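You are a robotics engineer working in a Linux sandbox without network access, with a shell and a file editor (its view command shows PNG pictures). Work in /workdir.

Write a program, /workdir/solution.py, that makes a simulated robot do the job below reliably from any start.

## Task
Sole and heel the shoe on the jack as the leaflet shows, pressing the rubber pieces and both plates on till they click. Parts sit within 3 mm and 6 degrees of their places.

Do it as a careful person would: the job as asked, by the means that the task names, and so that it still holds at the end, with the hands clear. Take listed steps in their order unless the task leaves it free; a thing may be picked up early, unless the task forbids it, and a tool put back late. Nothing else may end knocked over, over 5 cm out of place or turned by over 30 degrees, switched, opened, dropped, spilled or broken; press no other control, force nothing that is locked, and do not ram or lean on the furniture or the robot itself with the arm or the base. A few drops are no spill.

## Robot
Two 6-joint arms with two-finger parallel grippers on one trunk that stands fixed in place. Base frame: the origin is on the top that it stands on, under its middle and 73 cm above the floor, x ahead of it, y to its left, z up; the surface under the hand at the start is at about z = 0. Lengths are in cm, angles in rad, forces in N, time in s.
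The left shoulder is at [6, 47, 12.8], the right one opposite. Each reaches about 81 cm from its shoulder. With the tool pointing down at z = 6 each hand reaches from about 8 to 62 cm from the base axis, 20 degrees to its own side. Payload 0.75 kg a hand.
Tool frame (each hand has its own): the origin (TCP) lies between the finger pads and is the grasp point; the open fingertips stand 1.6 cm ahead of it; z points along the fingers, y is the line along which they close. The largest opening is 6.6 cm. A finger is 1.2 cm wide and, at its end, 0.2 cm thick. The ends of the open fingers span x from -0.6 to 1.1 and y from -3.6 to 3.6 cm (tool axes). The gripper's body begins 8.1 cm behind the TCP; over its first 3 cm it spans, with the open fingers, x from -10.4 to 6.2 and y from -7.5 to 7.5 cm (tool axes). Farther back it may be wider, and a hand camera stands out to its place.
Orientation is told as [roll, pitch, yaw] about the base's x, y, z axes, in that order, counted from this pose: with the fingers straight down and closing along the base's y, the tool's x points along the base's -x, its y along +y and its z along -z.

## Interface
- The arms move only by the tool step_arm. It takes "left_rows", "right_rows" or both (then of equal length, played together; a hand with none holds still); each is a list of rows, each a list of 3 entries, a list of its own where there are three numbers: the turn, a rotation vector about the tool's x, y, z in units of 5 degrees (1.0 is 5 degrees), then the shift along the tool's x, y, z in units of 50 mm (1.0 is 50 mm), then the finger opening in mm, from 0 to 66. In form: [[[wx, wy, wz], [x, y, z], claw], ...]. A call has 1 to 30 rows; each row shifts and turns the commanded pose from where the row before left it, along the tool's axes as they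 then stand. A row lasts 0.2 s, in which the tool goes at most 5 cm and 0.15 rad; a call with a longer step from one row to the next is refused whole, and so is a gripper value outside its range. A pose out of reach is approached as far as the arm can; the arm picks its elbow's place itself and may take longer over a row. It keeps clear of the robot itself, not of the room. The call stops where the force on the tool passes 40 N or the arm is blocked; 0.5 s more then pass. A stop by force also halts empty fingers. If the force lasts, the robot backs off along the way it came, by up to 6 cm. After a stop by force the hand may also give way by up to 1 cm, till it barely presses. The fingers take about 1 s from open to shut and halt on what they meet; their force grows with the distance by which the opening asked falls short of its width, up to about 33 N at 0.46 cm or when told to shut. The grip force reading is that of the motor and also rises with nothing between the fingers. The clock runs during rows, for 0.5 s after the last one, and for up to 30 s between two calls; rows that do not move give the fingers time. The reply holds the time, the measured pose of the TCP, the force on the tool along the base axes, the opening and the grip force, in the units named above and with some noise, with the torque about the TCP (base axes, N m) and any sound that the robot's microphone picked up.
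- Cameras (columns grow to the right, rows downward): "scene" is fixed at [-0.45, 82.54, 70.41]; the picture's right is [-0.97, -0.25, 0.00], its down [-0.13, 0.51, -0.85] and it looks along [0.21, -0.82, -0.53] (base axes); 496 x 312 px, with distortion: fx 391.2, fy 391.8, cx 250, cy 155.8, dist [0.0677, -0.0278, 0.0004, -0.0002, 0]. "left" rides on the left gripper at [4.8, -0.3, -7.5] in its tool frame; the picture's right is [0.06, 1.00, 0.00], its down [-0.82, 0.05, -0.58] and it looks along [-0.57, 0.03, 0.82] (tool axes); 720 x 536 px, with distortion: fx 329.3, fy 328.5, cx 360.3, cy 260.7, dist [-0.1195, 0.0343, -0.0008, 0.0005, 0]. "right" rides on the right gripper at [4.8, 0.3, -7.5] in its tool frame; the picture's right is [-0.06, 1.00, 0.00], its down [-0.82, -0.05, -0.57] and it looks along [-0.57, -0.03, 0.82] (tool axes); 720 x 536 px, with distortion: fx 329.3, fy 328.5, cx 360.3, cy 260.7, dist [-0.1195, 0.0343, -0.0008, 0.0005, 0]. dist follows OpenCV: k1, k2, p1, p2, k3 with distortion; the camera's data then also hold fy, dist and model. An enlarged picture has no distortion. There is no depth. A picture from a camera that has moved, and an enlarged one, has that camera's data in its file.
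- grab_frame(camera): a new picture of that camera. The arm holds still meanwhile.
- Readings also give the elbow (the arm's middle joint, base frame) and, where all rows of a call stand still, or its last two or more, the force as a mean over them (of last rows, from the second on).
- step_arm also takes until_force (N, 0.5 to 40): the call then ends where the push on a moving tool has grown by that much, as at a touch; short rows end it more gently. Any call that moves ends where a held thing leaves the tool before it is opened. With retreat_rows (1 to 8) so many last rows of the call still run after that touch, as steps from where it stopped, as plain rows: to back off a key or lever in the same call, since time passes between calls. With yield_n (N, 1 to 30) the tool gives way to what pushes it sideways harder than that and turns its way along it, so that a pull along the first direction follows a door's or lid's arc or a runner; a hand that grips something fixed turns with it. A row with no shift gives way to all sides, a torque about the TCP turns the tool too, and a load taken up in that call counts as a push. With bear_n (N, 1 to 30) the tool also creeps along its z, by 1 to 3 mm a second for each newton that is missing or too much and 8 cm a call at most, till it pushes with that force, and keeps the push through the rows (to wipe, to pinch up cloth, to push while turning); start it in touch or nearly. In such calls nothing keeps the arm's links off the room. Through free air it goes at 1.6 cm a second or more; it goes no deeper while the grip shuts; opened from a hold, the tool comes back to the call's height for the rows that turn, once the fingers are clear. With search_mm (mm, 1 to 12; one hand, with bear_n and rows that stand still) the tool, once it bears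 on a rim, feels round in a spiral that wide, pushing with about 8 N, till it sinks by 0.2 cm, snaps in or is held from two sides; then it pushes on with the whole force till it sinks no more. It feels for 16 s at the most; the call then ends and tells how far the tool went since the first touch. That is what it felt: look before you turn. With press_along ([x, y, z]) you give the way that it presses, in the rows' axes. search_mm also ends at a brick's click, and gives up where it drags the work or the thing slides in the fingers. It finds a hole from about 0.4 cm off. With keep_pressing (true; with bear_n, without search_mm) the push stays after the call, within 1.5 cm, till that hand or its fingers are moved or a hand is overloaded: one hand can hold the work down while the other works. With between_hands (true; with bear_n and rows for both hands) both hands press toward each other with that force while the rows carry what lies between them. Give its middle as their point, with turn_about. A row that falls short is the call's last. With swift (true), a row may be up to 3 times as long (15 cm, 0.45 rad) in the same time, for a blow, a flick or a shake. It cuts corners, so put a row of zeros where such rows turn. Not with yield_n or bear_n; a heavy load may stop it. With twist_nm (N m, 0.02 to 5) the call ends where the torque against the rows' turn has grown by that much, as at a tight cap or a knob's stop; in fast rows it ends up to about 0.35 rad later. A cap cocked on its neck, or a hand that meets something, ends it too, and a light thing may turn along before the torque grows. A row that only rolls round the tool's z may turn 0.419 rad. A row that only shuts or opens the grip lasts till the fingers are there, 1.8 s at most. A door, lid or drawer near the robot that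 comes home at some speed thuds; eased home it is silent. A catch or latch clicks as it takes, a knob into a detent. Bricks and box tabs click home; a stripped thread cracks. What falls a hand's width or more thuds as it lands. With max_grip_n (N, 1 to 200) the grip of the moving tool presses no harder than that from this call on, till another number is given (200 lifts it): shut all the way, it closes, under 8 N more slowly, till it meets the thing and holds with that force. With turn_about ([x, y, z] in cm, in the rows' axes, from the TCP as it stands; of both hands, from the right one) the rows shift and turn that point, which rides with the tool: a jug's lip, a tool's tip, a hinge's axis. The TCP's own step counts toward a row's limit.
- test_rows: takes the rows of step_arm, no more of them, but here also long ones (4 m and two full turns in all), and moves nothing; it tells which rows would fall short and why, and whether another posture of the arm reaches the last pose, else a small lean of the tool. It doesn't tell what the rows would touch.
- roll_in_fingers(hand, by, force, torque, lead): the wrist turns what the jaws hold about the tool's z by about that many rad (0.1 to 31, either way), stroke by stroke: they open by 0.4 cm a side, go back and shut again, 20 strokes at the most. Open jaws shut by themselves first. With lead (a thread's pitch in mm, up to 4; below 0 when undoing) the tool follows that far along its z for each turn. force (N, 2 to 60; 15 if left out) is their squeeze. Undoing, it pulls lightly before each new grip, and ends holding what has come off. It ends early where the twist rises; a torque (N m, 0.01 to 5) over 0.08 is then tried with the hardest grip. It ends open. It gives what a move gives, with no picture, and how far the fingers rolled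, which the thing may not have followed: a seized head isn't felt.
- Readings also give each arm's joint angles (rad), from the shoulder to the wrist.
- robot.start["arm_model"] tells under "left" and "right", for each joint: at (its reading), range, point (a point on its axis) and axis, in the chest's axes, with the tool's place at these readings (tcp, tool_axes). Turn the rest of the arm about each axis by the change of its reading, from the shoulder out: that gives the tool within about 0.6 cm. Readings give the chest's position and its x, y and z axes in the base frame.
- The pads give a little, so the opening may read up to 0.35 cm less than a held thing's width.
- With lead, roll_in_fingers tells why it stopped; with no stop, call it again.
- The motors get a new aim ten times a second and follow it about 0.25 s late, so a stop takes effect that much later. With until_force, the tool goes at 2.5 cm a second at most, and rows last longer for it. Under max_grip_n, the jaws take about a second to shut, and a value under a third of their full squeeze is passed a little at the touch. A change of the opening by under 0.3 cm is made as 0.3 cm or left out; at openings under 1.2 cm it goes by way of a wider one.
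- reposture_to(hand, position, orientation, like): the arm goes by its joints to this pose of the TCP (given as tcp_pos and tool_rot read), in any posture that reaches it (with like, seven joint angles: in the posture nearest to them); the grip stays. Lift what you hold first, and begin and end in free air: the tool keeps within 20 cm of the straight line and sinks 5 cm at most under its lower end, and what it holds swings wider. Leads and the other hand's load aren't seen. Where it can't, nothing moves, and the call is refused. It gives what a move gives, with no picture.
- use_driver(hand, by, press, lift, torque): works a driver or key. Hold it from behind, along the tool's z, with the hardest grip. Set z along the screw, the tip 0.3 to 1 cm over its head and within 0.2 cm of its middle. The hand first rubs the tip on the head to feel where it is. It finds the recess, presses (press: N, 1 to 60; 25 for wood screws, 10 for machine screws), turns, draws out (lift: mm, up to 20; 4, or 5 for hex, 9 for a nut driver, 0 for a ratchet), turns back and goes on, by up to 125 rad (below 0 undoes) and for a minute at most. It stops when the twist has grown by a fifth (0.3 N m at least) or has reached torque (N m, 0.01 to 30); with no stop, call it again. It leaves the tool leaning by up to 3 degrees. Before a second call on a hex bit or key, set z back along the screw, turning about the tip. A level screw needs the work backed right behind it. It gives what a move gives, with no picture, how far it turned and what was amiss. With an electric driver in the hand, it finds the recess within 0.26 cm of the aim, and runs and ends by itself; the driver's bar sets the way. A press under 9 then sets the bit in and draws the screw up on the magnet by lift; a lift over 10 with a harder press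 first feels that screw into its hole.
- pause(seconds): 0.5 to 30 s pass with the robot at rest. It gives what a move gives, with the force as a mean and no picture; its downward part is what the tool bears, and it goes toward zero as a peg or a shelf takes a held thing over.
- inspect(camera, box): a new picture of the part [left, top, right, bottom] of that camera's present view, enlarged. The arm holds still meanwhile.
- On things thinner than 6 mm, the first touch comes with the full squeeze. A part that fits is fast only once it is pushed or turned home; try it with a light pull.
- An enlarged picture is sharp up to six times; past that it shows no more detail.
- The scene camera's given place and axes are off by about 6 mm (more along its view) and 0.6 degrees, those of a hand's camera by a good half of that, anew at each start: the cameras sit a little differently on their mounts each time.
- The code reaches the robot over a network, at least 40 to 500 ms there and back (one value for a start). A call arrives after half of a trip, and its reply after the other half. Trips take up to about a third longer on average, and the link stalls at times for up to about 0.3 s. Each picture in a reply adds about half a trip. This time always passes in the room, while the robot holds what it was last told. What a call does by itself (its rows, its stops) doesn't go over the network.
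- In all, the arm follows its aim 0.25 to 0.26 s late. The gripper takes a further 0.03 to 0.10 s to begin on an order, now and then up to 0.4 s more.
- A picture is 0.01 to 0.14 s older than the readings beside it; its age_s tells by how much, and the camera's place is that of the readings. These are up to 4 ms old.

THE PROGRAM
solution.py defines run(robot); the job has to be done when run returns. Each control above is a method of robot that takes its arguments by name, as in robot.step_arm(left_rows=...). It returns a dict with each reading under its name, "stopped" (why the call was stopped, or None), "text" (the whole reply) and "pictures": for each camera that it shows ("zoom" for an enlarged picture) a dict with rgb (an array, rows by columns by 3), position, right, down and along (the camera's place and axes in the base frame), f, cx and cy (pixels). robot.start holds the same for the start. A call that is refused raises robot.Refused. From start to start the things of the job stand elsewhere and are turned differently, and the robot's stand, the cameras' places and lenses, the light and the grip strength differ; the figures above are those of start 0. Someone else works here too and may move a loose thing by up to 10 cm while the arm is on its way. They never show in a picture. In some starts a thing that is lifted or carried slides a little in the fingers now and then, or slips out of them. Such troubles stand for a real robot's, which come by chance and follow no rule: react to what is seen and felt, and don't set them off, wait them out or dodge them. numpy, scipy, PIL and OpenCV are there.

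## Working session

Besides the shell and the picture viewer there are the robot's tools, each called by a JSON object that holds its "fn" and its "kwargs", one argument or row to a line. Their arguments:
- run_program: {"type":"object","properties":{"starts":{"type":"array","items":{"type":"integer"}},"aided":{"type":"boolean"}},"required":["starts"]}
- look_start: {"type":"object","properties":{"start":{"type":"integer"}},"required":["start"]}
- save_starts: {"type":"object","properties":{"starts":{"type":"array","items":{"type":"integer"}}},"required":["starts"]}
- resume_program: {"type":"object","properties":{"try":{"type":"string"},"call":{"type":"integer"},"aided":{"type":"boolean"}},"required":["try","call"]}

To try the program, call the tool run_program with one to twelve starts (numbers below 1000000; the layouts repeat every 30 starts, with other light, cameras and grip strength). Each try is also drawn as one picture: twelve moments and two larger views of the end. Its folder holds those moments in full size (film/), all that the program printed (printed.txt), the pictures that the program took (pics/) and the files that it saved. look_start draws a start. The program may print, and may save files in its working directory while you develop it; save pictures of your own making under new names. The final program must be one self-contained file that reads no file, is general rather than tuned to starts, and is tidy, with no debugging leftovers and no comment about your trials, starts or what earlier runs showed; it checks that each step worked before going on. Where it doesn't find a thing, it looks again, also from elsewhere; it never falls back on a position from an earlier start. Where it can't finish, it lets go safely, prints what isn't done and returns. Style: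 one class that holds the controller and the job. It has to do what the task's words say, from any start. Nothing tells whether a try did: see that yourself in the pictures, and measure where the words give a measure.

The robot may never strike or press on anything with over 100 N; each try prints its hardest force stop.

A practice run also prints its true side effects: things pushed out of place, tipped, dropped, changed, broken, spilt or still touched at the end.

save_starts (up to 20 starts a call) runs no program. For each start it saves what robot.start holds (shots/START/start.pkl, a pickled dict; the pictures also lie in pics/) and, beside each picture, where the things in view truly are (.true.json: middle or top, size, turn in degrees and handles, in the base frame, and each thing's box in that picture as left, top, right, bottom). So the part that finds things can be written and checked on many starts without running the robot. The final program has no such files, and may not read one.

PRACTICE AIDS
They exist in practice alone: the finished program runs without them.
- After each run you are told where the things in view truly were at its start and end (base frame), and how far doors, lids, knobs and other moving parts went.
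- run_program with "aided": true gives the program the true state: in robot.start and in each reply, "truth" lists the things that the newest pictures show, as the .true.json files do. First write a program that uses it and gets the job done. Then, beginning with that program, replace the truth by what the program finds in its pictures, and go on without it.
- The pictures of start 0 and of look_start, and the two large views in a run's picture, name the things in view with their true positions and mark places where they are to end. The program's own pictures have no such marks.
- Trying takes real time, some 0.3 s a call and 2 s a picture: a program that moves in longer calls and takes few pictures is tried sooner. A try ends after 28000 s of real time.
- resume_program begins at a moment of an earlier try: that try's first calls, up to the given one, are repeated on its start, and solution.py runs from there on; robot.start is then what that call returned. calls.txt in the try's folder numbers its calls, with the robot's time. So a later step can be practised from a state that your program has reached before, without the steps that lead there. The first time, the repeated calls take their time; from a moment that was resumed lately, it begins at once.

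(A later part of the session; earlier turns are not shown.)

```bash
cd /workdir && cat src/d_control.py
```

```text
# ---------------------------------------------------------------------------- the robot at work

ERROR_SPREAD = np.r_[[0.035] * 6, [0.005] * 3, [0.08] * 3, [0.1] * 3]
LOCAL_SPREAD = np.r_[[0.003] * 3, [0.07] * 3]
SWAY = 0.008
TABLE = block(np.eye(4), (-60, -120, -50), (120, 120, 0))
SPOTS = [(18, 18), (40, 14), (42, 40), (22, 44), (26, -20), (26, -42),
         (30, 28), (40, -2), (13, 2), (13, -16), (36, -30), (32, 54), (10, 30), (48, 26)]


class Halt(Exception):
    """A move or a step could not be made."""


class Cobbler:
    def __init__(self, robot):
        self.robot = robot
        self.arms = [self.new_arm("left", -1), self.new_arm("right", 1)]
        self.left, self.right = self.arms
        self.shoe = shift(25, 0, SEAT_HEIGHT)
        self.assembly = assembly([])
        self.sightings = []
        self.load = 0
        self.furniture = {"shoe": [block(np.eye(4), (15, -22, 0), (35, 25, 17))],
                          "leaflet": [block(np.eye(4), (46, -60, 0), (75, 12, 27))]}
        self.things = [Record(part=part, holds=holds_of(part), pose=None, view=None, done=False) for part in LEAFLET_ORDER]
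        self.placed, self.hints, self.screens = [], [], []
        self.spots = list(SPOTS)
        self.sounds = ""
        self.note(robot.start)

    def new_arm(self, name, side):
        start = self.robot.start
        given = inv(tcp_of(start, name)) @ camera_of(start["pictures"][name])
        return Record(name=name, side=side, lens=start["pictures"][name], given=given, mount=inv(TIPS) @ given,
                      errors=np.zeros(15), local=[], aim=None, sense=np.ones(6), trim=np.zeros((2, 6)),
                      opening=OPEN, held=None, table=None)

    # ------------------------------------------------------------------------ where the arms are

    def note(self, reply):
        for arm in self.arms:
            arm.q = np.delete(reply[arm.name + "_joint angles"], 2)
            arm.read = tcp_of(reply, arm.name)
            arm.gap = reply[arm.name + "_opening"]
            arm.force = np.array(reply[arm.name + "_wrist_force"])
        self.sounds += reply["text"]
        return reply

    @staticmethod
    def corrected(side, q, errors, read=None):
        """The tool's pose with the errors of joints, hand and foot put right."""
        tcp = forward(side, q + errors[:6])
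        if read is not None:
            tcp = tcp @ inv(forward(side, q)) @ read
        return shift(*errors[12:]) @ tcp @ TIPS @ shift(*errors[9:12]) @ turn(*errors[6:9])

    @staticmethod
    def kinship(q, load, sighting):
        """How much of its leftover error a sighting shares with the arm at these joint angles."""
        return np.exp(-norm((q - sighting.q) * [2.0, 1.5, 1.0, 1.0, 1.0, 0.7])) * (1 if load == sighting.load else 0.7)

    def tool(self, arm, read=None):
        pose = self.corrected(arm.side, arm.q, arm.errors, arm.read if read is None else read)
        rest = sum((self.kinship(arm.q, self.load, sighting) * twist for sighting, twist in arm.local), np.zeros(6))
        return twisted(pose, rest, self.shoe[:3, 3])

    def joints_for(self, arm, tool):
        errors = arm.errors
        tcp = shift(*-errors[12:]) @ tool @ inv(TIPS @ shift(*errors[9:12]) @ turn(*errors[6:9]))
        return inverse(arm.side, tcp) - errors[:6]

    def calibrate(self):
        """Find the arms' errors and the shoe's place from all sightings of the shoe.

        What the errors leave unexplained is kept as a correction near each sighting's posture.
        """
        def misses(values):
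            shoe = shift(*values[30:33]) @ turn(z=values[33])
            errors = dict(zip((-1, 1), values[:30].reshape(2, 15)))
            return np.concatenate([
                twist_between(self.corrected(s.arm.side, s.q, errors[s.arm.side], s.read) @ s.shoe, shoe, shoe[:3, 3])
                for s in self.sightings])

        near = [[(a.arm is b.arm) * self.kinship(a.q, a.load, b) for a in self.sightings] for b in self.sightings]
        noise = np.kron(near, np.diag(LOCAL_SPREAD**2))
        for k, sighting in enumerate(self.sightings):
            noise[6 * k:6 * k + 6, 6 * k:6 * k + 6] += sighting.doubt
        trust = inv(noise)
        values = np.r_[self.left.errors, self.right.errors, self.shoe[:3, 3], turn_of(self.shoe)[2]]
        usual = np.r_[np.zeros(30), values[30:32], SEAT_HEIGHT, values[33]]
        prior = np.diag(1 / np.r_[ERROR_SPREAD, ERROR_SPREAD, 10, 10, 0.15, 1] ** 2)
        for _ in range(2 if len(self.sightings) < 8 else 1):
            miss = misses(values)
            rows = np.array([(misses(values + 1e-3 * step) - miss) / 1e-3 for step in np.eye(34)]).T
            values += np.linalg.solve(rows.T @ trust @ rows + prior, prior @ (usual - values) - rows.T @ trust @ miss)
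        self.shoe = shift(*values[30:33]) @ turn(z=values[33])
        rests = (trust @ misses(values)).reshape(-1, 6) * LOCAL_SPREAD**2
        for arm, errors in zip(self.arms, values[:30].reshape(2, 15)):
            arm.errors = errors
            arm.local = [(s, rest) for s, rest in zip(self.sightings, rests) if s.arm is arm]

    # ------------------------------------------------------------------------ keeping clear

    def blocks(self, arm, but=None):
        """Everything that this arm must keep off, but for one thing."""
        other = self.other(arm)
        upper, fore, tcp = links(other.side, other.q + other.errors[:6])
        found = [TABLE, block(upper, (-4, -5, 0), (7, 5, 33)), block(fore, (-4, -5, 0), (4, 5, 33)),
                 block(tcp, (-12, -8, -23), (7, 8, 2))]
        return found + self.standing(but)

    def standing(self, but=None):
        """What stands and lies on the table."""
        found = [block(np.eye(4), (-20, -5.5, 0), (5.5, 5.5, 80))]
        for side in (-1, 1):
            foot = shift(*shoulder(side)[:2])
            found += [block(foot, (-20, -9.5, 0), (9.5, 9.5, 2)), block(foot, (-6, -6, 0), (6, 6, 16))]
        for more in self.furniture.values():
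            found += more
        for thing in self.things:
            if thing.pose is not None and thing is not but:
                found += blocks_of(thing.part, thing.pose)
        return found

    def other(self, arm):
        return self.left if arm is self.right else self.right

    def clearance(self, arm, q, blocks, opening=None, held=None, slack=0.0):
        """The least distance between the arm, with what it holds, and these blocks or itself.

        The fingers and the held part may come nearer than the rest by slack.
        """
        upper, fore, _ = links(arm.side, q + arm.errors[:6])
        points = [BODY_BALLS[:, :3], both_fingers(FINGER_POINTS, arm.gap if opening is None else opening)]
        if held is not None:
            points.append(carry(held.pose, held.part.rim[::6]))
        points = carry(self.corrected(arm.side, q, arm.errors), np.vstack(points))
        room = gaps(blocks + [block(upper, (-2.5, -3.5, 0), (2.5, 3.5, 30))], points) + slack
        room[:len(BODY_BALLS)] -= BODY_BALLS[:, 3] + slack
        limbs = gaps(blocks, np.vstack([carry(upper, ARM_BALLS[0]), carry(fore, ARM_BALLS[1])])) - ARM_RADIUS
        return min(room.min(), limbs.min())

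    def route(self, arm, goal):
        """A short way to these joint angles, over raised points where need be."""
        blocks = self.blocks(arm)
        ends = [(q, self.corrected(arm.side, q, arm.errors)) for q in (arm.q, goal)]
        rooms = [self.clearance(arm, q, blocks, held=arm.held) for q, _ in ends]

        def raised(q, tool, height):
            inward = unit((shoulder(arm.side) - tool[:3, 3]) * [1, 1, 0]) * (norm(tool[:3, 3] - shoulder(arm.side)) > 45)
            via = self.joints_for(arm, shift(*0.3 * max(height - 4, 0) * inward + [0, 0, height]) @ tool)
            via[[3, 5]] = np.where(np.abs(via - q) > 2, q, via)[[3, 5]]
            return [np.clip(via, LOWEST, HIGHEST)] if height else []

        def length(way):
            return sum(norm((b - a) * [40, 40, 25, 15, 20, 15]) for a, b in zip(way, way[1:]))

        def shortfall(way, limit):
            worst = 0.0
            for a, b in zip(way, way[1:]):
                for q in np.linspace(a, b, int(length([a, b]) / 2.5) + 2)[1:]:
                    place = self.corrected(arm.side, q, arm.errors)[:3, 3]
                    need = min([2.5] + [room - 0.3 + 0.25 * norm(place - tool[:3, 3])
                                        for room, (_, tool) in zip(rooms, ends)])
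                    worst = max(worst, need - self.clearance(arm, q, blocks, held=arm.held))
                    if worst >= limit:
                        return worst
            return worst

        heights = (0, 3, 7, 13, 20, 27)
        ways = [[arm.q] + raised(*ends[0], a) + raised(*ends[1], b) + [goal] for a in heights for b in heights]
        middle = (arm.q + goal) / 2
        ways += [way[:len(way) // 2] + [np.r_[middle[0], -0.45, 1.45, 0, 1.7, middle[5]]] + way[len(way) // 2:]
                 for way in ways if len(way) % 2 == 0]
        best, least = None, 1.5
        for way in sorted(ways, key=length):
            missing = shortfall(way, least)
            if missing < least:
                best, least = way, missing
            if least == 0:
                break
        if best is None:
            raise Halt(f"the {arm.name} arm has no free way")
        return best[1:]

    # ------------------------------------------------------------------------ moving

    def send(self, arm, rows, **options):
        """Play rows of (step, opening); after a stop the commanded pose is the measured one."""
        rows = [[(turn_of(step) / np.radians(5)).tolist(), (step[:3, 3] / 5).tolist(), float(10 * opening)]
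                for step, opening in rows]
        for first in range(0, len(rows), 30):
            reply = self.note(self.robot.step_arm(**{arm.name + "_rows": rows[first:first + 30]}, **options))
            if reply["stopped"]:
                arm.aim = None
                return False
        return True

    def follow(self, arm, path, pace=4.0, sway=0.0, rest=0, learn=True):
        """Go through joint angles, with each joint commanded as far ahead as its friction needs.

        A slight sway about the tool's axis carries small moves through the dead band of the arm's own
        control. What a joint still trails by is learnt for the next move, unless the hand may be in touch.
        """
        known = arm.aim is not None
        q, aim, poses = arm.q, arm.aim if known else arm.q, []
        for goal in path:
            arm.sense = np.where(np.abs(goal - q) > [0.0008, 0.002, 0.002, 0.0008, 0.0008, 0.0008], np.sign(goal - q), arm.sense)
            q, start = goal, aim
            aim = goal + lead(arm.side, goal, arm.sense) + np.where(arm.sense > 0, *arm.trim)
            for count in itertools.count(max(1, int(np.abs(aim - start).max() / 0.3))):
                leg = [forward(arm.side, between) for between in np.linspace(start, aim, count + 1)]
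                steps = [inv(a) @ b for a, b in zip(leg, leg[1:])]
                if all(norm(step[:3, 3]) <= pace and norm(turn_of(step)) <= 0.125 for step in steps):
                    break
            poses += leg[1:] if poses else leg
        poses += poses[-1:] * rest
        for k in range(1, len(poses) - 1):
            poses[k] = poses[k] @ turn(z=sway * (-1) ** (len(poses) - k + 1))
        arm.aim = aim if known else None
        if not self.send(arm, [(inv(a) @ b, arm.opening) for a, b in zip(poses, poses[1:])]):
            return False
        if known and learn:
            branch = np.array([arm.sense > 0, arm.sense < 0]) | [True, False, False, True, True, True]
            arm.trim = np.clip(arm.trim + 0.7 * branch * (q - arm.q), -0.015, 0.015)
        return True

    def take_command(self, arm):
        """Give the arm a known command where it stands, in free air."""
        aim = arm.q + lead(arm.side, arm.q, arm.sense)
        tcp = forward(arm.side, aim)
        try:
            self.note(self.robot.reposture_to(
                hand=arm.name, position=tcp[:3, 3].tolist(), like=np.insert(aim, 2, 0.0).tolist(),
                orientation=Rotation.from_matrix((tcp @ DOWN)[:3, :3]).as_euler("xyz").tolist()))
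            arm.aim, arm.trim = aim, np.zeros((2, 6))
        except self.robot.Refused:
            arm.aim = None

    def travel(self, arm, goal):
        if arm.aim is None:
            self.take_command(arm)
        if not self.follow(arm, self.route(arm, goal), rest=1):
            raise Halt(f"the {arm.name} arm was stopped on its way")

    def park(self, arm):
        rest = np.r_[0.0, -0.45, 1.6, 0.0, 1.85, arm.q[5]]
        if np.abs(rest - arm.q).max() > 0.15:
            self.travel(arm, rest)

    def glide(self, arm, goal, pace=1.0, **options):
        """Move the tool along a straight line."""
        start = self.tool(arm)
        way = twist_between(start, goal, start[:3, 3])
        offset = arm.q - self.joints_for(arm, start)
        count = int(norm(way[3:]) / 1.5 + norm(way[:3]) / 0.15) + 1
        path = [self.joints_for(arm, twisted(start, way * (k + 1) / count, start[:3, 3])) + offset for k in range(count)]
        if np.abs(np.diff([arm.q] + path, axis=0)).max() > 0.8:
            raise Halt(f"the {arm.name} wrist is at its limit")
        return self.follow(arm, path, pace, **options)

    def settle(self, arm, goal, pivot, tolerance, tries=8):
        """Correct the tool in small steps until its miss about pivot is within tolerance (a twist)."""
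        for attempt in range(tries + 1):
            miss = twist_between(self.tool(arm), goal, pivot) / tolerance
            self.say("      settle", miss * tolerance, arm.sense)
            if np.abs(miss).max() < 1 or attempt == tries:
                return np.abs(miss).max()
            here = self.corrected(arm.side, arm.q, arm.errors)
            rows = np.array([twist_between(here, self.corrected(arm.side, arm.q + 1e-3 * step, arm.errors), pivot)
                             for step in np.eye(6)]).T * 1e3 / np.array(tolerance)[:, None]
            rows, wanted = np.vstack([rows, np.diag([90, 90, 40, 25, 25, 15])]), np.r_[miss, np.zeros(6)]
            for kept in ([1, 2], [1], []):
                # The shoulder and the elbow have much play, so they are reversed only where nothing else helps.
                onward = np.isin(np.arange(6), kept) * arm.sense
                step = lsq_linear(rows, wanted, (np.where(onward > 0, 0, -1), np.where(onward < 0, 0, 1))).x
                if np.abs(miss - rows[:6] @ step).max() < 0.8:
                    break
            if not self.follow(arm, [arm.q + step], sway=SWAY, rest=2):
                raise Halt(f"the {arm.name} hand met something")

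    def lower(self, arm, goal):
        """Go gently down to a pose, or as far as the way is free; gives how far short the tool stays."""
        trim = arm.trim
        for attempt in range(2):
            before = self.tool(arm)[2, 3] - goal[2, 3]
            self.glide(arm, goal, max(0.3, before / 6), sway=SWAY, rest=1, learn=False)
            short = self.tool(arm)[2, 3] - goal[2, 3]
            self.say("      lower", twist_between(self.tool(arm), goal, goal[:3, 3]), arm.force, arm.trim[0])
            if not 0.07 < short < 0.35:
                break
            arm.trim = trim + [[0, 0.004, 0, 0, 0, 0], [0] * 6]
        arm.trim = trim
        return short

    def relax(self, arm):
        """Command the hand to where it is, so that it no longer pushes."""
        self.follow(arm, [arm.q], learn=False)

    def grip(self, arm, opening, **options):
        arm.opening = float(np.clip(opening, 0, OPEN))
        if abs(arm.opening - arm.gap) > 0.1:
            self.send(arm, [(np.eye(4), arm.opening)], **options)

    # ------------------------------------------------------------------------ looking

    def photo(self, arm, around=None, bare=False):
        """A picture by the hand's camera, enlarged to some points if they are given."""
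        height, width = arm.lens["rgb"].shape[:2]
        box = [0, 0, width, height]
        if around is not None:
            local = carry(inv(self.tool(arm) @ arm.mount), around)
            ray = np.clip(local[:, :2] / np.maximum(local[:, 2:], 0.5), -1.3, 1.3)
            square = np.square(ray).sum(axis=1, keepdims=True)
            ray *= 1 + arm.lens["dist"][0] * square + arm.lens["dist"][1] * square**2
            place = np.clip(ray * arm.lens["f"] + [arm.lens["cx"], arm.lens["cy"]], 0, box[2:])
            half = np.array(box[2:]) / 2 * np.clip(((np.ptp(place, axis=0) + 40) / box[2:]).max(), 0.25, 1.0)
            middle = np.clip((place.min(axis=0) + place.max(axis=0)) / 2, half, box[2:] - half)
            box = [int(round(value)) for value in np.r_[middle - half, middle + half]]
        picture = self.robot.inspect(camera=arm.name, box=box)["pictures"]["zoom"]
        read = camera_of(picture) @ inv(arm.given)
        tool = self.tool(arm, read)
        view = Record(arm=arm, q=arm.q, read=read, tool=tool, pose=tool @ arm.mount, f=picture["f"],
                      centre=np.array([picture["cx"], picture["cy"]]), faint=2.0, table=arm.table,
                      image=cv2.GaussianBlur(picture["rgb"].astype(np.float32), (0, 0), 0.7),
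                      hidden=np.zeros(picture["rgb"].shape[:2], np.uint8))
        if not bare:
            self.hide_fingers(view)
        return view

    def imagine(self, arm, tool):
        """What the camera would have in sight with the tool at this pose."""
        view = Record(arm=arm, tool=tool, pose=tool @ arm.mount, f=0.9 * arm.lens["f"],
                      centre=np.array([arm.lens["cx"], arm.lens["cy"]]),
                      hidden=np.zeros(arm.lens["rgb"].shape[:2], np.uint8))
        self.hide_fingers(view)
        if arm.held is not None:
            hide_part(view, arm.held.part, tool @ arm.held.pose)
        return view

    @staticmethod
    def hide_fingers(view):
        for hull in both_fingers(FINGER_HULL, view.arm.gap).reshape(2, -1, 3):
            corners = project(view, carry(view.tool, hull)).astype(np.float32)
            hide(view, cv2.convexHull(corners)[:, 0], 3 + view.f / 120)
        height, width = view.hidden.shape
        cv2.rectangle(view.hidden, (0, 0), (width - 1, height - 1), 255, 8)

    def vantage(self, arm, target, distance, headings=None, aslant=0.0):
        """Joint angles from which the camera sees a point, nearly from above and without much travel."""
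        blocks = self.blocks(arm)
        ray = arm.mount[:3, :3] @ unit(np.array([0, -0.35, 1]))
        options = []
        for yaw in np.arange(12) * np.pi / 6 if headings is None else headings:
            for pitch, roll in itertools.product(np.arange(-0.75, 0.8, 0.25), (0, -0.3, 0.3, -0.6, 0.6)):
                tool = turn(z=yaw) @ turn(y=pitch) @ turn(x=roll) @ DOWN
                sight = tool[:3, :3] @ ray
                tool[:3, 3] = target - distance * sight - tool[:3, :3] @ arm.mount[:3, 3]
                q = self.joints_for(arm, tool)
                if in_range(q, 0.05):
                    options.append((3 * (np.arccos(-sight[2]) - aslant) ** 2 + 0.08 * norm(q - arm.q), q, sight))
        for _, q, sight in sorted(options, key=lambda option: option[0]):
            line = target - np.outer(np.arange(4, distance, 1.5), sight)
            if self.clearance(arm, q, blocks) > 2.0 and gaps(blocks, line).min() > 0.5:
                return q
        return None

    def mount_camera(self, arm):
        """Measure how the camera sits on the hand, by the fingers in its picture."""
        view = self.photo(arm, bare=True)
        fingers = find_fingers(view, view.tool, arm.gap)
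        if fingers.support > 0.6:
            arm.mount = inv(fingers.pose) @ view.pose
            view.pose = view.tool @ arm.mount
        self.hide_fingers(view)
        return view, fingers.support > 0.6

    def sight_shoe(self, view, result, shoe):
        """Add a fit of the shoe to the sightings, and move the view with the new calibration."""
        lever = np.eye(6)
        lever[3:, :3] = np.cross(np.eye(3), shoe[:3, 3] - result.pose[:3, 3]).T
        doubt = inv(result.information / 10 + np.diag([100, 100, 100, 0.1, 0.1, 0.1]))
        self.sightings.append(Record(arm=view.arm, q=view.q, read=view.read, load=self.load, shoe=inv(view.tool) @ shoe,
                                     doubt=lever @ doubt @ lever.T + np.diag(np.square(LOCAL_SPREAD / 5))))
        if len(self.sightings) == 1:
            self.shoe = shift(*shoe[:2, 3], SEAT_HEIGHT) @ turn(z=np.arctan2(shoe[1, 0], shoe[0, 0]))
        self.calibrate()
        view.tool = self.tool(view.arm, view.read)
        view.pose = view.tool @ view.arm.mount

    def seek_shoe(self, view, half, yaws):
        """Search a picture for the bare shoe while the arm's errors are still unknown."""
        guesses = [pose for height in (0, -1.5, 1.5)
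                   for pose in sweep(view, SHOE, [shift(z=height) @ self.shoe @ SHOE.seat], half, yaws, 2)]
        spread = [0.06] * 3 + [2.0] * 3
        fits = [fit(view, SHOE, guess, spread, 1.2) for guess in guesses]
        best = fit(view, SHOE, max(fits, key=lambda result: result.support * result.seen).pose, spread, 0.5)
        if best.support < 0.6 or best.seen < 0.4:
            return False
        self.sight_shoe(view, best, best.pose @ inv(SHOE.seat))
        return True

    def find_shoe(self):
        for arm in self.arms:
            self.grip(arm, OPEN)
            self.park(arm)
        for arm, y in ((self.right, 0), (self.left, 6), (self.right, -10), (self.left, 15)):
            q = self.vantage(arm, np.array([25.0, y, 17.5]), 28, (0, np.pi), 0.2)
            if q is not None:
                self.travel(arm, q)
                view, _ = self.mount_camera(arm)
                self.shoe = shift(25, y, SEAT_HEIGHT)
                if self.seek_shoe(view, (14, 18), np.arange(0, 2 * np.pi, np.pi / 40)):
                    return
                self.park(arm)
        raise Halt("the shoe was not found")

    def learn_arms(self):
        """Let each arm look at the shoe from all round."""
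        for arm in self.arms[::-1]:
            self.park(self.other(arm))
            mounted, before = False, len(self.sightings)
            for k in (0, 1, 2, 3, 0.5, 2.5):
                if k % 1 and len(self.sightings) >= before + 3:
                    break
                self.furniture["shoe"] = self.shoe_blocks()
                target = carry(self.shoe, (-5 * np.cos(k * np.pi / 2), 0, 1.5))
                heading = turn_of(self.shoe)[2] + k * np.pi / 2
                q = self.vantage(arm, target, 21, (heading - 0.2, heading, heading + 0.2))
                if q is None:
                    continue
                self.travel(arm, q)
                view, mounted = (self.photo(arm), True) if mounted else self.mount_camera(arm)
                if mounted:
                    self.seek_shoe(view, (4, 4), np.arange(-0.16, 0.17, 0.04))
            if len(self.sightings) < before + 2:
                raise Halt(f"the {arm.name} hand could not see the shoe")
        self.furniture["shoe"] = self.shoe_blocks()

    def shoe_blocks(self):
        found = [block(self.shoe, (-12.6, -4.7, -SEAT_HEIGHT), (12.6, 4.7, 1.5 - SEAT_HEIGHT)),
                 block(self.shoe, (-11, -3, -SEAT_HEIGHT), (11, 3, -3))] + blocks_of(SHOE, self.shoe @ SHOE.seat, 7.5)
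        for pins, top in ((HEEL_PINS, HEEL_PIN_TOP), (TOE_PINS, TOE_PIN_TOP)):
            found.append(block(self.shoe, (*np.min(pins, axis=0) - PIN_RADIUS, 0), (*np.max(pins, axis=0) + PIN_RADIUS, top)))
        return found
```

```bash
cd /workdir && cat src/e_job.py src/x_first.py hook.py lg.sh sv.py build.py
```

```text
    # ------------------------------------------------------------------------ finding the things

    def go_look(self, arm, target, distance, headings=None, aslant=0.0):
        """Bring a hand's camera to look at a point; false if it cannot get there."""
        self.park(self.other(arm))
        q = self.vantage(arm, np.array(target, float), distance, headings, aslant)
        if q is not None:
            self.grip(arm, OPEN)
            self.travel(arm, q)
        return q is not None

    def find_leaflet(self):
        stands = [shift(x, -22) @ turn(z=yaw) for x in np.arange(45, 69, 3) for yaw in np.arange(-2.0, -1.1, 0.14)]
        for y in (-26, -12, -38):
            if self.go_look(self.right, (46, y, 9), 42, (0.0,), 0.8):
                view = self.photo(self.right)
                guesses = sweep(view, LEAFLET, [stand @ LEAFLET_FACE for stand in stands], (26, 0.5), (0.0,), 5)
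                best = max((fit(view, LEAFLET, guess, [0.01, 0.01, 0.1, 2.5, 2.5, 0.3], 1.5) for guess in guesses),
                           key=lambda result: result.support * min(result.seen, 0.6))
                self.say("leaflet", best.support, best.seen, (best.pose @ inv(LEAFLET_FACE))[:3, 3], np.degrees(turn_of(best.pose @ inv(LEAFLET_FACE))))
                if best.support > 0.55 and best.seen > 0.3:
                    self.furniture["leaflet"] = [block(best.pose, (-21.5, -14.5, -10), (21.5, 14.5, 0.5))]
                    self.screens.append(carry(best.pose, LEAFLET.rim))
                    return

    def table_view(self, arm, around=None):
        """A picture in which the shoe, its jack and the leaflet are blanked out."""
        view = self.photo(arm, around)
        top = carry(self.shoe @ SHOE.seat, SHOE.rim[::4])
        for screen in self.screens + [np.vstack([top, top * [1, 1, 0] + [0, 0, 1.5]])]:
            if carry(inv(view.pose), screen)[:, 2].min() > 1:
                hide(view, cv2.convexHull(project(view, screen).astype(np.float32))[:, 0], 3)
        return view

    def survey(self, spots):
        """Look down at some places of the table, and keep what may be parts as hints."""
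        views = []
        for spot in spots:
            for arm in self.arms if spot[1] > 0 else self.arms[::-1]:
                if self.go_look(arm, (*spot, 1.0), 34, (0.0, np.pi)):
                    views.append((spot, self.table_view(arm)))
                    break
        grid = np.array([(x, y, 0.0) for x in range(8, 50, 2) for y in range(-56, 58, 2)])
        for arm in self.arms:
            tones = [tone(pixels_at(view.image, project(view, grid))[in_sight(view, grid), 0])
                     for _, view in views if view.arm is arm]
            if arm.table is None and tones:
                arm.table = np.median(np.vstack(tones), axis=0)
        kinds = {thing.part.name: thing.part for thing in self.things if not thing.done}
        for spot, view in views:
            view.table = view.arm.table
            for part in kinds.values():
                self.hints += [Record(part=part, pose=result.pose, merit=result.merit)
                               for result in search(view, part, [shift(*spot, 1.2)], (22, 22)) if result.merit > 0.35]
        self.assign()
        return views

    def assign(self):
        """Give each thing that is missing the best hint that no other thing accounts for."""
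        def accounts_for(thing, hint):
            inner = carry(hint.pose, hint.part.inner)
            if thing.part.name == hint.part.name and hint.part is not OUTSOLE:
                return norm(thing.pose[:2, 3] - hint.pose[:2, 3]) < 2.5 or under(thing.part, thing.pose, inner).mean() > 0.3
            return under(thing.part, thing.pose, inner, 0.3).mean() > 0.7 and (hint.merit < 0.7 or hint.part.colour is thing.part.colour)

        for hint in sorted(self.hints, key=lambda hint: -hint.merit - 0.3 * (hint.part is OUTSOLE)):
            known = [thing for thing in self.things if thing.pose is not None]
            wanted = [thing for thing in self.things if thing.pose is None and thing.part.name == hint.part.name]
            if wanted and not any(accounts_for(thing, hint) for thing in known):
                wanted[0].pose, wanted[0].view = hint.pose, None
                self.say("assign", hint.part.name, "%.2f" % hint.merit, hint.pose[:3, 3], "%.0f" % np.degrees(slant(hint.pose)))

    def find_boards(self, views):
        """The boards that the parts lie on, with their posts, are things to keep clear of."""
        results = [result for spot, view in views for result in search(view, BOARD, [shift(*spot)], (22, 22))]
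        boards, self.furniture["boards"] = [], []
        for result in sorted(results, key=lambda result: -result.merit):
            if result.merit > 0.45 and all(norm(result.pose[:3, 3] - board[:3, 3]) > 17.5 for board in boards):
                boards.append(shift(*result.pose[:2, 3]) @ turn(z=np.arctan2(result.pose[1, 0], result.pose[0, 0])))
                self.say("board", result.merit, result.pose[:3, 3])
        for board in boards[:2]:
            self.furniture["boards"].append(block(board, (-14, -9, 0), (14, 9, BOARD.thick)))
            ways = [board, board @ turn(z=np.pi)]
            fits = [[fit(view, POSTS, way, [0.01, 0.01, 0.03, 0.3, 0.3, 0.2], 0.5) for _, view in views] for way in ways]
            merits = [sum(one.support * one.seen for one in way) / (0.3 + sum(one.seen for one in way)) for way in fits]
            self.say("posts", merits)
            if max(merits) > 0.3:
                self.furniture["boards"] += [block(ways[np.argmax(merits)], (a, b, 0), (c, d, top))
                                             for a, b, c, d, top in SOLE_POSTS]

    def forget(self, thing):
        """A thing is not, or no longer, where it was thought to be."""
        self.hints = [hint for hint in self.hints if hint.part.name != thing.part.name
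                      or norm(hint.pose[:2, 3] - thing.pose[:2, 3]) > 2.5]
        thing.pose = thing.view = None

    def seek(self, thing):
        """Look the table over until there is a hint of a thing."""
        for _ in SPOTS:
            self.assign()
            if thing.pose is not None:
                return
            self.spots = self.spots[1:] + self.spots[:1]
            self.survey(self.spots[-1:])
        raise Halt(f"the {thing.part.name} was not found")

    def examine(self, arm, thing, half):
        """Measure a thing on the table from where the hand is; false if it is not seen there."""
        part = thing.part
        margin = half * unit(part.rim * [1, 1, 0])
        view = self.table_view(arm, carry(thing.pose, part.rim + margin))
        result = recognise(view, part, thing.pose, half)
        self.say("examine", view.n, part.name, "merit %.2f seen %.2f" % (result.merit, result.seen), result.pose[:3, 3], "slant %.1f" % np.degrees(slant(result.pose)))
        if result.merit > 0.42:
            absorb(thing, view, result)
            self.say("   now", thing.pose[:3, 3], "slant %.1f" % np.degrees(slant(thing.pose)), np.sqrt(np.diag(thing.doubt)))
        return result.merit > 0.42

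    # ------------------------------------------------------------------------ taking a thing

    def seat_of(self, part):
        """A part's place in the shoe frame; one with pegs follows the part that has the holes for them."""
        for base, pose in self.placed[::-1]:
            if part.pegs and under(base, pose, [part.seat[:3, 3]])[0]:
                return pose @ inv(base.seat) @ part.seat
        return part.seat

    @staticmethod
    def strain(q):
        """A cost for a posture that is stretched or near the wrist's dead point."""
        return 3 * max(1.15 - q[2], 0) ** 2 + 3 * max(0.55 - q[4], 0) ** 2 + 0.03 * q[3] ** 2

    def plan(self, thing, goals):
        """The best arm and hold to bring a thing to one of some poses, or None."""
        options = []
        for arm, hold in itertools.product(self.arms, thing.holds):
            tool = thing.pose @ hold.tool
            if (thing.pose[:3, :3] @ hold.up)[2] < 0.6 or tool[2, 2] > -0.6:
                continue
            start = self.joints_for(arm, tool)
            if not in_range(start, 0.08):
                continue
            for index, goal in enumerate(goals):
                if (goal[:3, :3] @ hold.up)[2] > 0.9:
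                    end = self.joints_for(arm, shift(z=3) @ goal @ hold.tool)
                    if in_range(end, 0.08):
                        options.append(Record(arm=arm, hold=hold, goal=index, opening=min(hold.width + 1.0, OPEN),
                                              cost=hold.cost + self.strain(start) + self.strain(end)))
        blocks, best = self.standing(thing) + [TABLE], None
        ground = [TABLE] + self.furniture["boards"]
        for option in sorted(options, key=lambda option: option.cost):
            if best is not None and option.cost > best.cost:
                break
            arm, hold, goal = option.arm, option.hold, goals[option.goal]
            lifted = shift(*0.45 * hold.up) @ hold.tool
            sunk = max(-gaps(ground, (thing.pose @ hold.tool)[None, :3, 3])[0], 0)
            checks = [(shift(z=sunk) @ thing.pose @ lifted, option.opening), (goal @ lifted, hold.width + 0.4),
                      (thing.pose @ hold.tool @ shift(z=-4), option.opening)]
            room = min(self.clearance(arm, self.joints_for(arm, tool), blocks, opening, slack=0.8) for tool, opening in checks)
            option.cost += 2 * max(1.2 - room, 0)
            if room > 0.85 and (best is None or option.cost < best.cost):
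                best = option
        return best

    def approach(self, thing, goals):
        """Hover over a thing and measure it from two sides; gives the plan to take it, or None."""
        for _ in range(3):
            plan = self.plan(thing, goals())
            if plan is None:
                return None
            arm, before = plan.arm, thing.pose
            self.say("plan", thing.part.name, arm.name, "cost %.2f" % plan.cost, "tilt %.0f" % np.degrees(np.arccos(-(plan.hold.up @ plan.hold.tool[:3, 2]))), plan.hold.tool[:3, 3], "w", plan.hold.width)
            self.park(self.other(arm))
            arm.opening = OPEN
            blocks, seen = self.blocks(arm), 0
            for side in (2.2, -2.2):
                stands = [self.joints_for(arm, thing.pose @ plan.hold.tool @ shift(0, side * share, -back))
                          for share, back in ((1, 5), (1, 8), (0, 5), (0, 8))]
                for q in stands:
                    if in_range(q) and self.clearance(arm, q, blocks, OPEN) > 1.0:
                        self.travel(arm, q)
                        seen += self.examine(arm, thing, 1.0 if seen else 2.5)
                        break
            if not seen:
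                self.forget(thing)
                raise Halt(f"the {thing.part.name} is not where it was")
            again = self.plan(thing, goals())
            if again is not None and again.arm is arm and norm(
                    turn_of(inv(before @ plan.hold.tool) @ thing.pose @ again.hold.tool)) < 0.6:
                return again
        return None

    def pick(self, thing, plan):
        arm, hold = plan.arm, plan.hold

        def over(height):
            return thing.pose @ shift(*height * hold.up) @ hold.tool

        arm.opening = plan.opening
        self.travel(arm, self.joints_for(arm, over(thing.part.thick + 1.0)))
        before = thing.pose
        if not self.examine(arm, thing, 1.0) or departure(thing.part, thing.pose, before) > 1.5:
            raise Halt(f"the {thing.part.name} has moved")
        thing.pose = min((thing.pose @ twin for twin in thing.part.twins), key=lambda pose: norm(pose - before))
        pivot = over(0)[:3, 3]
        miss = self.settle(arm, over(thing.part.thick + 0.4), pivot, [0.015] * 3 + [0.08, 0.08, 0.3])
        miss2 = self.lower(arm, over(0))
        if miss2 < -0.12:
            self.settle(arm, over(0), pivot, [0.03] * 3 + [0.12, 0.12, 0.07], 3)
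        tool = self.tool(arm)
        self.say("at part", miss, miss2, twist_between(tool, over(0), pivot), arm.force)
        self.grip(arm, 0.0)
        self.say("gripped", arm.gap, hold.width, twist_between(self.tool(arm), tool, pivot), arm.force)
        if not hold.width - 0.5 < arm.gap < hold.width + 0.35:
            self.grip(arm, plan.opening)
            self.glide(arm, over(3))
            thing.view = None
            raise Halt(f"the fingers missed the {thing.part.name}")
        # The closing fingers centre the part and set its sides along their pads.
        pinch = inv(tool) @ thing.pose @ hold.tool
        pinch = shift(pinch[0, 3], 0, pinch[2, 3]) @ turn(y=turn_of(pinch)[1])
        arm.held = Record(part=thing.part, pose=pinch @ inv(hold.tool), width=arm.gap,
                          doubt=np.diag(np.square([0.03, 0.04, 0.04, 0.08, 0.05, 0.08])))
        lift = shift(*2.5 * thing.pose[:3, :3] @ hold.up)
        self.forget(thing)
        self.load += 1
        self.glide(arm, lift @ self.tool(arm))

    # ------------------------------------------------------------------------ setting it on the shoe

    def check_hold(self, view):
        """Measure how the held part sits in the fingers; gives how far it has slid."""
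        arm, held = view.arm, view.arm.held
        if arm.gap < held.width - 0.4:
            raise Halt(f"the {held.part.name} has slipped out")
        own = Record(**{**vars(view), "pose": arm.mount})
        spread = [0.04, 0.08, 0.05, 0.2, 0.08, 0.15]
        result = judge(own, held.part, held.pose, spread, 0.15)
        if result.support < 0.75:
            result = polish(own, held.part, result, [0.05, 0.2, 0.05, 0.5, 0.1, 0.4])
        middle = result.pose[:3, 3]
        ray = middle - arm.mount[:3, 3]
        doubt = inv(result.information / 10 + np.diag([20.0] * 3 + [1.0] * 3)) + np.diag([0.008**2] * 3 + [0.0] * 3)
        doubt[3:, 3:] += np.outer(ray, ray) * 0.01**2
        miss = twist_between(held.pose, result.pose, middle)
        known = held.doubt + np.diag(np.square([0.002, 0.005, 0.002, 0.02, 0.01, 0.01]))
        if miss @ inv(known + doubt) @ miss > 25:
            known = known + np.diag(np.square(spread))
        gain = known @ inv(known + doubt)
        before = held.pose
        if result.support > 0.4:
            held.pose, held.doubt = twisted(held.pose, gain @ miss, middle), known - gain @ known
        self.say("hold", view.n, "sup %.2f seen %.2f" % (result.support, result.seen), "miss", miss, "taken", gain @ miss)
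        return departure(held.part, held.pose, before)

    def check_shoe(self, view):
        """Measure the shoe with what is on it; false if too little of it is seen."""
        result = fit(view, self.assembly, self.shoe, [0.015] * 3 + [0.3] * 3, 0.35)
        result = fit(view, self.assembly, result.pose, [0.015] * 3 + [0.3] * 3, 0.12)
        self.say("shoe", view.n, "sup %.2f seen %.2f" % (result.support, result.seen), twist_between(self.shoe, result.pose, view.tool[:3, 3]))
        if result.support > 0.5 and result.seen > 0.15:
            self.sight_shoe(view, result, result.pose)
            return True
        return False

    def take_aim(self, arm, seat):
        """One picture of both the held part and its place; gives how far the part has slid."""
        part = arm.held.part
        place = carry(self.shoe @ seat, part.rim + 2.0 * unit(part.rim * [1, 1, 0]))
        view = self.photo(arm, np.vstack([place, carry(self.tool(arm) @ arm.held.pose, part.rim)]))
        slid = self.check_hold(view)
        hide_part(view, part, view.tool @ arm.held.pose)
        return slid, self.check_shoe(view)

    def lookouts(self, arm, seat, height):
        """Postures near the seat, the best first, in which the held part leaves its place in sight."""
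        blocks, found = self.blocks(arm), []
        points, _, weight = edges(self.assembly, seat[:3, 3] + [0, 0, 12], 300.0)
        weight = weight * np.exp(-np.square(norm(points - seat[:3, 3], axis=1) / (2 + arm.held.part.size)))
        for x, y, z in itertools.product((-6, -3, 0, 3, 6), (-7, -3.5, 0, 3.5, 7), (0, 3)):
            tool = self.shoe @ shift(x, y, height + z) @ seat @ inv(arm.held.pose)
            q = self.joints_for(arm, tool)
            if in_range(q, 0.03):
                seen = in_sight(self.imagine(arm, tool), carry(self.shoe, points)) @ weight / weight.sum()
                found.append((0.035 * norm([x, y, z]) - seen, q))
        return (q for _, q in sorted(found, key=lambda entry: entry[0])
                if self.clearance(arm, q, blocks, held=arm.held) > 1.0)

    def place(self, arm, thing, twin):
        part = thing.part
        seat = self.seat_of(part) @ twin

        def over(height):
            return self.shoe @ shift(z=height) @ seat @ inv(arm.held.pose)

        pivot = carry(self.shoe, seat[:3, 3])
        fine = [0.012, 0.012, 0.05 / part.size, 0.04, 0.04, 0.2]
        for q in itertools.islice(self.lookouts(arm, seat, part.entries[0] + 1.8), 3):
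            self.travel(arm, q)
            if self.take_aim(arm, seat)[1]:
                break
        else:
            raise Halt("the shoe was not seen")
        self.glide(arm, over(part.entries[0] + 1.5), 2.5)
        for entry in part.entries:
            self.glide(arm, over(entry + 0.35), rest=1)
            self.take_aim(arm, seat)
            self.say("entry", entry, self.settle(arm, over(entry + 0.3), pivot, fine, 6))
            depth = entry - part.bite if part is SHANK or part is CORK else max(entry - 0.6, 0.0)
            self.say("down", self.lower(arm, over(depth)))
            self.take_aim(arm, seat)
            self.say("down", twist_between(self.tool(arm), over(depth), pivot), arm.force)
        if depth > 0.4:
            self.say("home", self.lower(arm, over(0.05)))
        self.relax(arm)
        self.let_go(arm, thing)

    def let_go(self, arm, thing):
        thing.pose, thing.view = self.tool(arm) @ arm.held.pose, None
        self.grip(arm, arm.held.width + 0.8)
        arm.held = None
        self.load += 1
        self.glide(arm, shift(z=1.5) @ self.tool(arm), 1.5)
        arm.opening = OPEN
        self.glide(arm, shift(z=2.5) @ self.tool(arm), 2.0)

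    def inspect_seat(self, arm, thing):
        """How a part lies on the shoe, as a pose in the shoe frame."""
        part, seat = thing.part, self.seat_of(thing.part)
        view = self.photo(arm, carry(self.shoe @ seat, part.rim + 2.5 * unit(part.rim * [1, 1, 0])))
        result = polish(view, part, judge(view, part, self.shoe @ seat, [0.05] * 3 + [0.25] * 3, 0.3), [0.05] * 3 + [0.25] * 3)
        found = inv(view.tool) @ result.pose
        hide_part(view, part, result.pose)
        self.check_shoe(view)
        found = inv(self.shoe) @ view.tool @ found
        self.say("seat", view.n, part.name, "sup %.2f merit %.2f" % (result.support, result.merit), twist_between(seat, found, seat[:3, 3]))
        return found

    def poise(self, thing, spot):
        """Bring the better placed hand over a spot of a part on the shoe, with its fingers shut."""
        spot = carry(self.shoe @ self.seat_of(thing.part), (*spot, thing.part.thick))
        options = []
        for arm, yaw, tilt in itertools.product(self.arms, np.arange(12) * np.pi / 6, (0, -0.2, 0.2)):
            tool = shift(*spot) @ turn(z=yaw) @ turn(y=tilt) @ DOWN
            q = self.joints_for(arm, shift(z=3.5) @ tool)
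            if in_range(q, 0.1):
                options.append((self.strain(q) + abs(tilt) + 0.05 * norm(q - arm.q), arm, tool, q))
        _, arm, tool, q = min(options, key=lambda option: option[0])
        self.park(self.other(arm))
        self.grip(arm, OPEN)
        self.travel(arm, q)
        self.inspect_seat(arm, thing)
        self.grip(arm, 0.0)
        self.glide(arm, shift(z=0.9) @ tool, rest=1)
        self.settle(arm, shift(z=0.8) @ tool, spot, [0.03] * 3 + [0.12, 0.12, 0.3])
        return arm, tool

    def rub(self, thing):
        """Work a part into its hollow, with small circles of the fingertips on it."""
        arm, tool = self.poise(thing, (0, 0))
        self.say("touch", self.lower(arm, tool))
        self.relax(arm)
        for radius in (0.3, 0.5):
            for angle in np.arange(0, 2 * np.pi, np.pi / 2) + np.pi / 4:
                goal = shift(radius * np.cos(angle), radius * np.sin(angle), -0.25) @ tool
                start, aim = forward(arm.side, arm.aim), self.joints_for(arm, goal) + arm.q - self.joints_for(arm, self.tool(arm))
                aim = aim + lead(arm.side, aim, np.ones(6)) + arm.trim[0]
                self.send(arm, [(inv(start) @ forward(arm.side, aim), 0.0)])
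                arm.aim = aim
                self.say("   rub", twist_between(tool, self.tool(arm), tool[:3, 3]), arm.force)
        self.glide(arm, shift(z=3.5) @ tool, 2.0)
        self.grip(arm, OPEN)
        self.inspect_seat(arm, thing)

    def press(self, thing):
        """Press a part down with the shut fingertips until it clicks."""
        arm, tool = self.poise(thing, thing.part.presses[0])
        self.sounds = ""
        for depth in (0.0, 0.4, 0.8, 1.2, 1.6, 2.0):
            moved = self.glide(arm, shift(z=-depth) @ tool, 0.4, learn=False)
            self.say("press", depth, twist_between(tool, self.tool(arm), tool[:3, 3]), arm.force)
            if "click" in self.sounds or not moved:
                break
        self.glide(arm, shift(z=3.5) @ tool, 2.0)
        self.grip(arm, OPEN)
        self.inspect_seat(arm, thing)

    def fit_on(self, thing):
        part = thing.part
        self.seek(thing)
        plan = self.approach(thing, lambda: [self.shoe @ self.seat_of(part) @ twin for twin in part.twins])
        if plan is None:
            raise Halt(f"there is no hold on the {part.name}")
        self.pick(thing, plan)
        self.place(plan.arm, thing, part.twins[plan.goal])
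        found = self.inspect_seat(plan.arm, thing)
        if part is SHANK or part is CORK:
            self.rub(thing)
        if part.presses:
            self.press(thing)
        thing.done, thing.pose = True, self.shoe @ self.seat_of(part)
        self.placed.append((part, self.seat_of(part)))
        self.assembly = assembly(self.placed)

    def get_ready(self):
        self.find_shoe()
        self.learn_arms()
        self.find_leaflet()
        self.spots = SPOTS[6:] + SPOTS[:6]
        self.find_boards(self.survey(SPOTS[:6]))


import sys; sys.path.insert(0,'/workdir')
import hook,traceback
def run(robot):
    c=hook.wrap(Cobbler,globals())(robot)
    try:
        if not c.resumed: c.get_ready()
        for t in c.things:
            if not t.done: c.fit_on(t)
        c.checkpoint('end')
    except Exception: hook.log(traceback.format_exc());print('failed')
    finally: c.save()
"""dev only: logging wrapper around the solution's class"""
import pickle,time,numpy as np,cv2,os,json,traceback,sys
np.set_printoptions(precision=3,suppress=True,linewidth=200)
def log(*a):
    with open('log.txt','a') as f: print(*a,file=f)
def pack(view):
    d=dict(vars(view));a=d.pop('arm');d['armname']=a.name;d['gap']=a.gap;d['mount']=a.mount;d['table']=a.table;d['held']=None if a.held is None else (a.held.part.name,a.held.pose)
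    d['image']=None;d['hidden']=None
    return d
class Spy:
    def __init__(s,robot): s._r=robot;s.calls=0;s.time=0;s.pic=None;s.truth=robot.start.get('truth');s.start=robot.start;s.Refused=robot.Refused;s.npic=0
    def __getattr__(s,n):
        f=getattr(s._r,n)
        def g(**k):
            s.calls+=1
            o=f(**k)
            s.time=o.get('time',s.time)
            if o.get('pictures'): s.pic=list(o['pictures'].values())[0];s.npic+=1
            if o.get('truth'): s.truth=o['truth']
            extra=[l for l in o['text'].split('\n') if not l.startswith(('time','left_','right_','chest')) and 'joints allow' not in l]
            if extra and n not in('inspect','grab_frame'): log(f'   [{s.calls} t={s.time}]',n,extra)
            return o
        return g
def shared(G):
    return {**{f'p{k}':p for k,p in enumerate(G['LEAFLET_ORDER'])},'shoe':G['SHOE'],'board':G['BOARD']}
def wrap(cls,G):
    class Dev(cls):
        def __init__(s,robot):
            s.views=[];s.t0=time.time();spy=Spy(robot)
            if 'left' in robot.start.get('pictures',{}) and robot.start['time']<.1: super().__init__(spy);s.resumed=False;return
            import glob
            src=open('/workdir/resume.txt').read().split()
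            U=pickle.Unpickler(open(f'/workdir/runs/{src[0]}/ck_{src[1]}.pkl','rb'));S=shared(G)
            U.persistent_load=lambda k:S.get(k)
            d=U.load();spy.calls=d.pop('calls');vars(s).update(d);s.robot=spy;s.resumed=True
            for t in s.things: t.holds=G['holds_of'](t.part)
            s.assembly=G['assembly'](s.placed);s.note(robot.start)
        def checkpoint(s,tag=''):
            s.note(s.robot.pause(seconds=.5)) if tag=='pause' else None
            d={k:v for k,v in vars(s).items() if k not in('robot','views','t0','assembly','resumed')};d['calls']=s.robot.calls
            ids={id(v):k for k,v in shared(G).items()};ids.update({id(t.holds):'x' for t in s.things});keep={id(a.lens['rgb']) for a in s.arms}
            P=pickle.Pickler(open(f'ck_{s.robot.calls}.pkl','wb'))
            P.persistent_id=lambda o:ids.get(id(o)) or ('x' if isinstance(o,np.ndarray) and o.size>100000 and id(o) not in keep else None)
            P.dump(d);s.say('CHECKPOINT',s.robot.calls,tag)
        def say(s,*a): log(f'[{s.robot.calls} t={s.robot.time:.0f} r={time.time()-s.t0:.0f}]',*a)
        def photo(s,*a,**k):
            v=super().photo(*a,**k);v.n=len(s.views);v.rgb=s.robot.pic['rgb'];v.truth=s.robot.truth;v.call=s.robot.calls
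            d=pack(v);d['shoe']=s.shoe;d['placed']=[([id(q) for q in G['LEAFLET_ORDER']].index(id(p)),m) for p,m in s.placed];d['things']=[t.pose for t in s.things];s.views.append(d);return v
        def fit_on(s,thing):
            s.checkpoint(thing.part.name);return super().fit_on(thing)
        def save(s):
            st=dict(shoe=s.shoe,arms=[{k:v for k,v in vars(a).items() if k not in('held','local')} for a in s.arms],sightings=[{**vars(x),'arm':x.arm.name} for x in s.sightings])
            pickle.dump((s.views,st),open('views.pkl','wb'))
    return Dev
#!/bin/bash
# lg.sh run from_call to_call [exclude]
awk -v a=$2 -v b=$3 '{ if (match($0,/\[[0-9]+ /)) {n=substr($0,RSTART+1,RLENGTH-2)+0}; if (n>=a && n<=b) print }' /workdir/runs/$1/log.txt | grep -Ev "${4:-   now|  settle}" | sed -E 's/ t=[0-9.]+( r=[0-9]+)?//; s/ +/ /g; s/\b0\./\./g; s/([0-9]\.[0-9]{3})[0-9]+/\1/g; s/(\.[0-9]{3})[0-9]+/\1/g' | cut -c1-200
"""sv.py run n n n ... : montage of views with the believed poses"""
from ld import *
from mont import mont
import sys
def show(v,dots=True):
    im=bgr(v)
    if dots:
        A=assembly([(LEAFLET_ORDER[k],m) for k,m in v.placed]);draw(im,v,A,v.shoe,(0,255,0))
        if v.held: draw(im,v,P[v.held[0]],v.tool@v.held[1],(0,0,255))
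        for p,m in zip(LEAFLET_ORDER,v.things):
            if m is not None and m[2,3]<10 and carry(inv(v.pose),m[:3,3])[2]>2: draw(im,v,p,m,(255,0,0))
        for u in project(v,carry(v.tool,finger_model(v.gap).marks)): cv2.circle(im,tuple(int(x) for x in u),1,(0,255,255),-1)
    return im
if __name__=='__main__':
    V,st=load(sys.argv[1]);N=sys.argv[2:]
    mont([show(V[int(n.rstrip('r'))],not n.endswith('r')) for n in N],'v/a.png',2 if len(N)<5 else 3,1 if len(N)<5 else .85,N)
import sys,glob
parts=[open(p).read() for p in sorted(glob.glob('/workdir/src/[a-e]_*.py'))]
core=''.join(parts)
open('/workdir/cob.py','w').write(core)
tail=open(f'/workdir/src/{sys.argv[1]}.py').read() if len(sys.argv)>1 else None
if tail is not None: open('/workdir/solution.py','w').write(core+tail)
```

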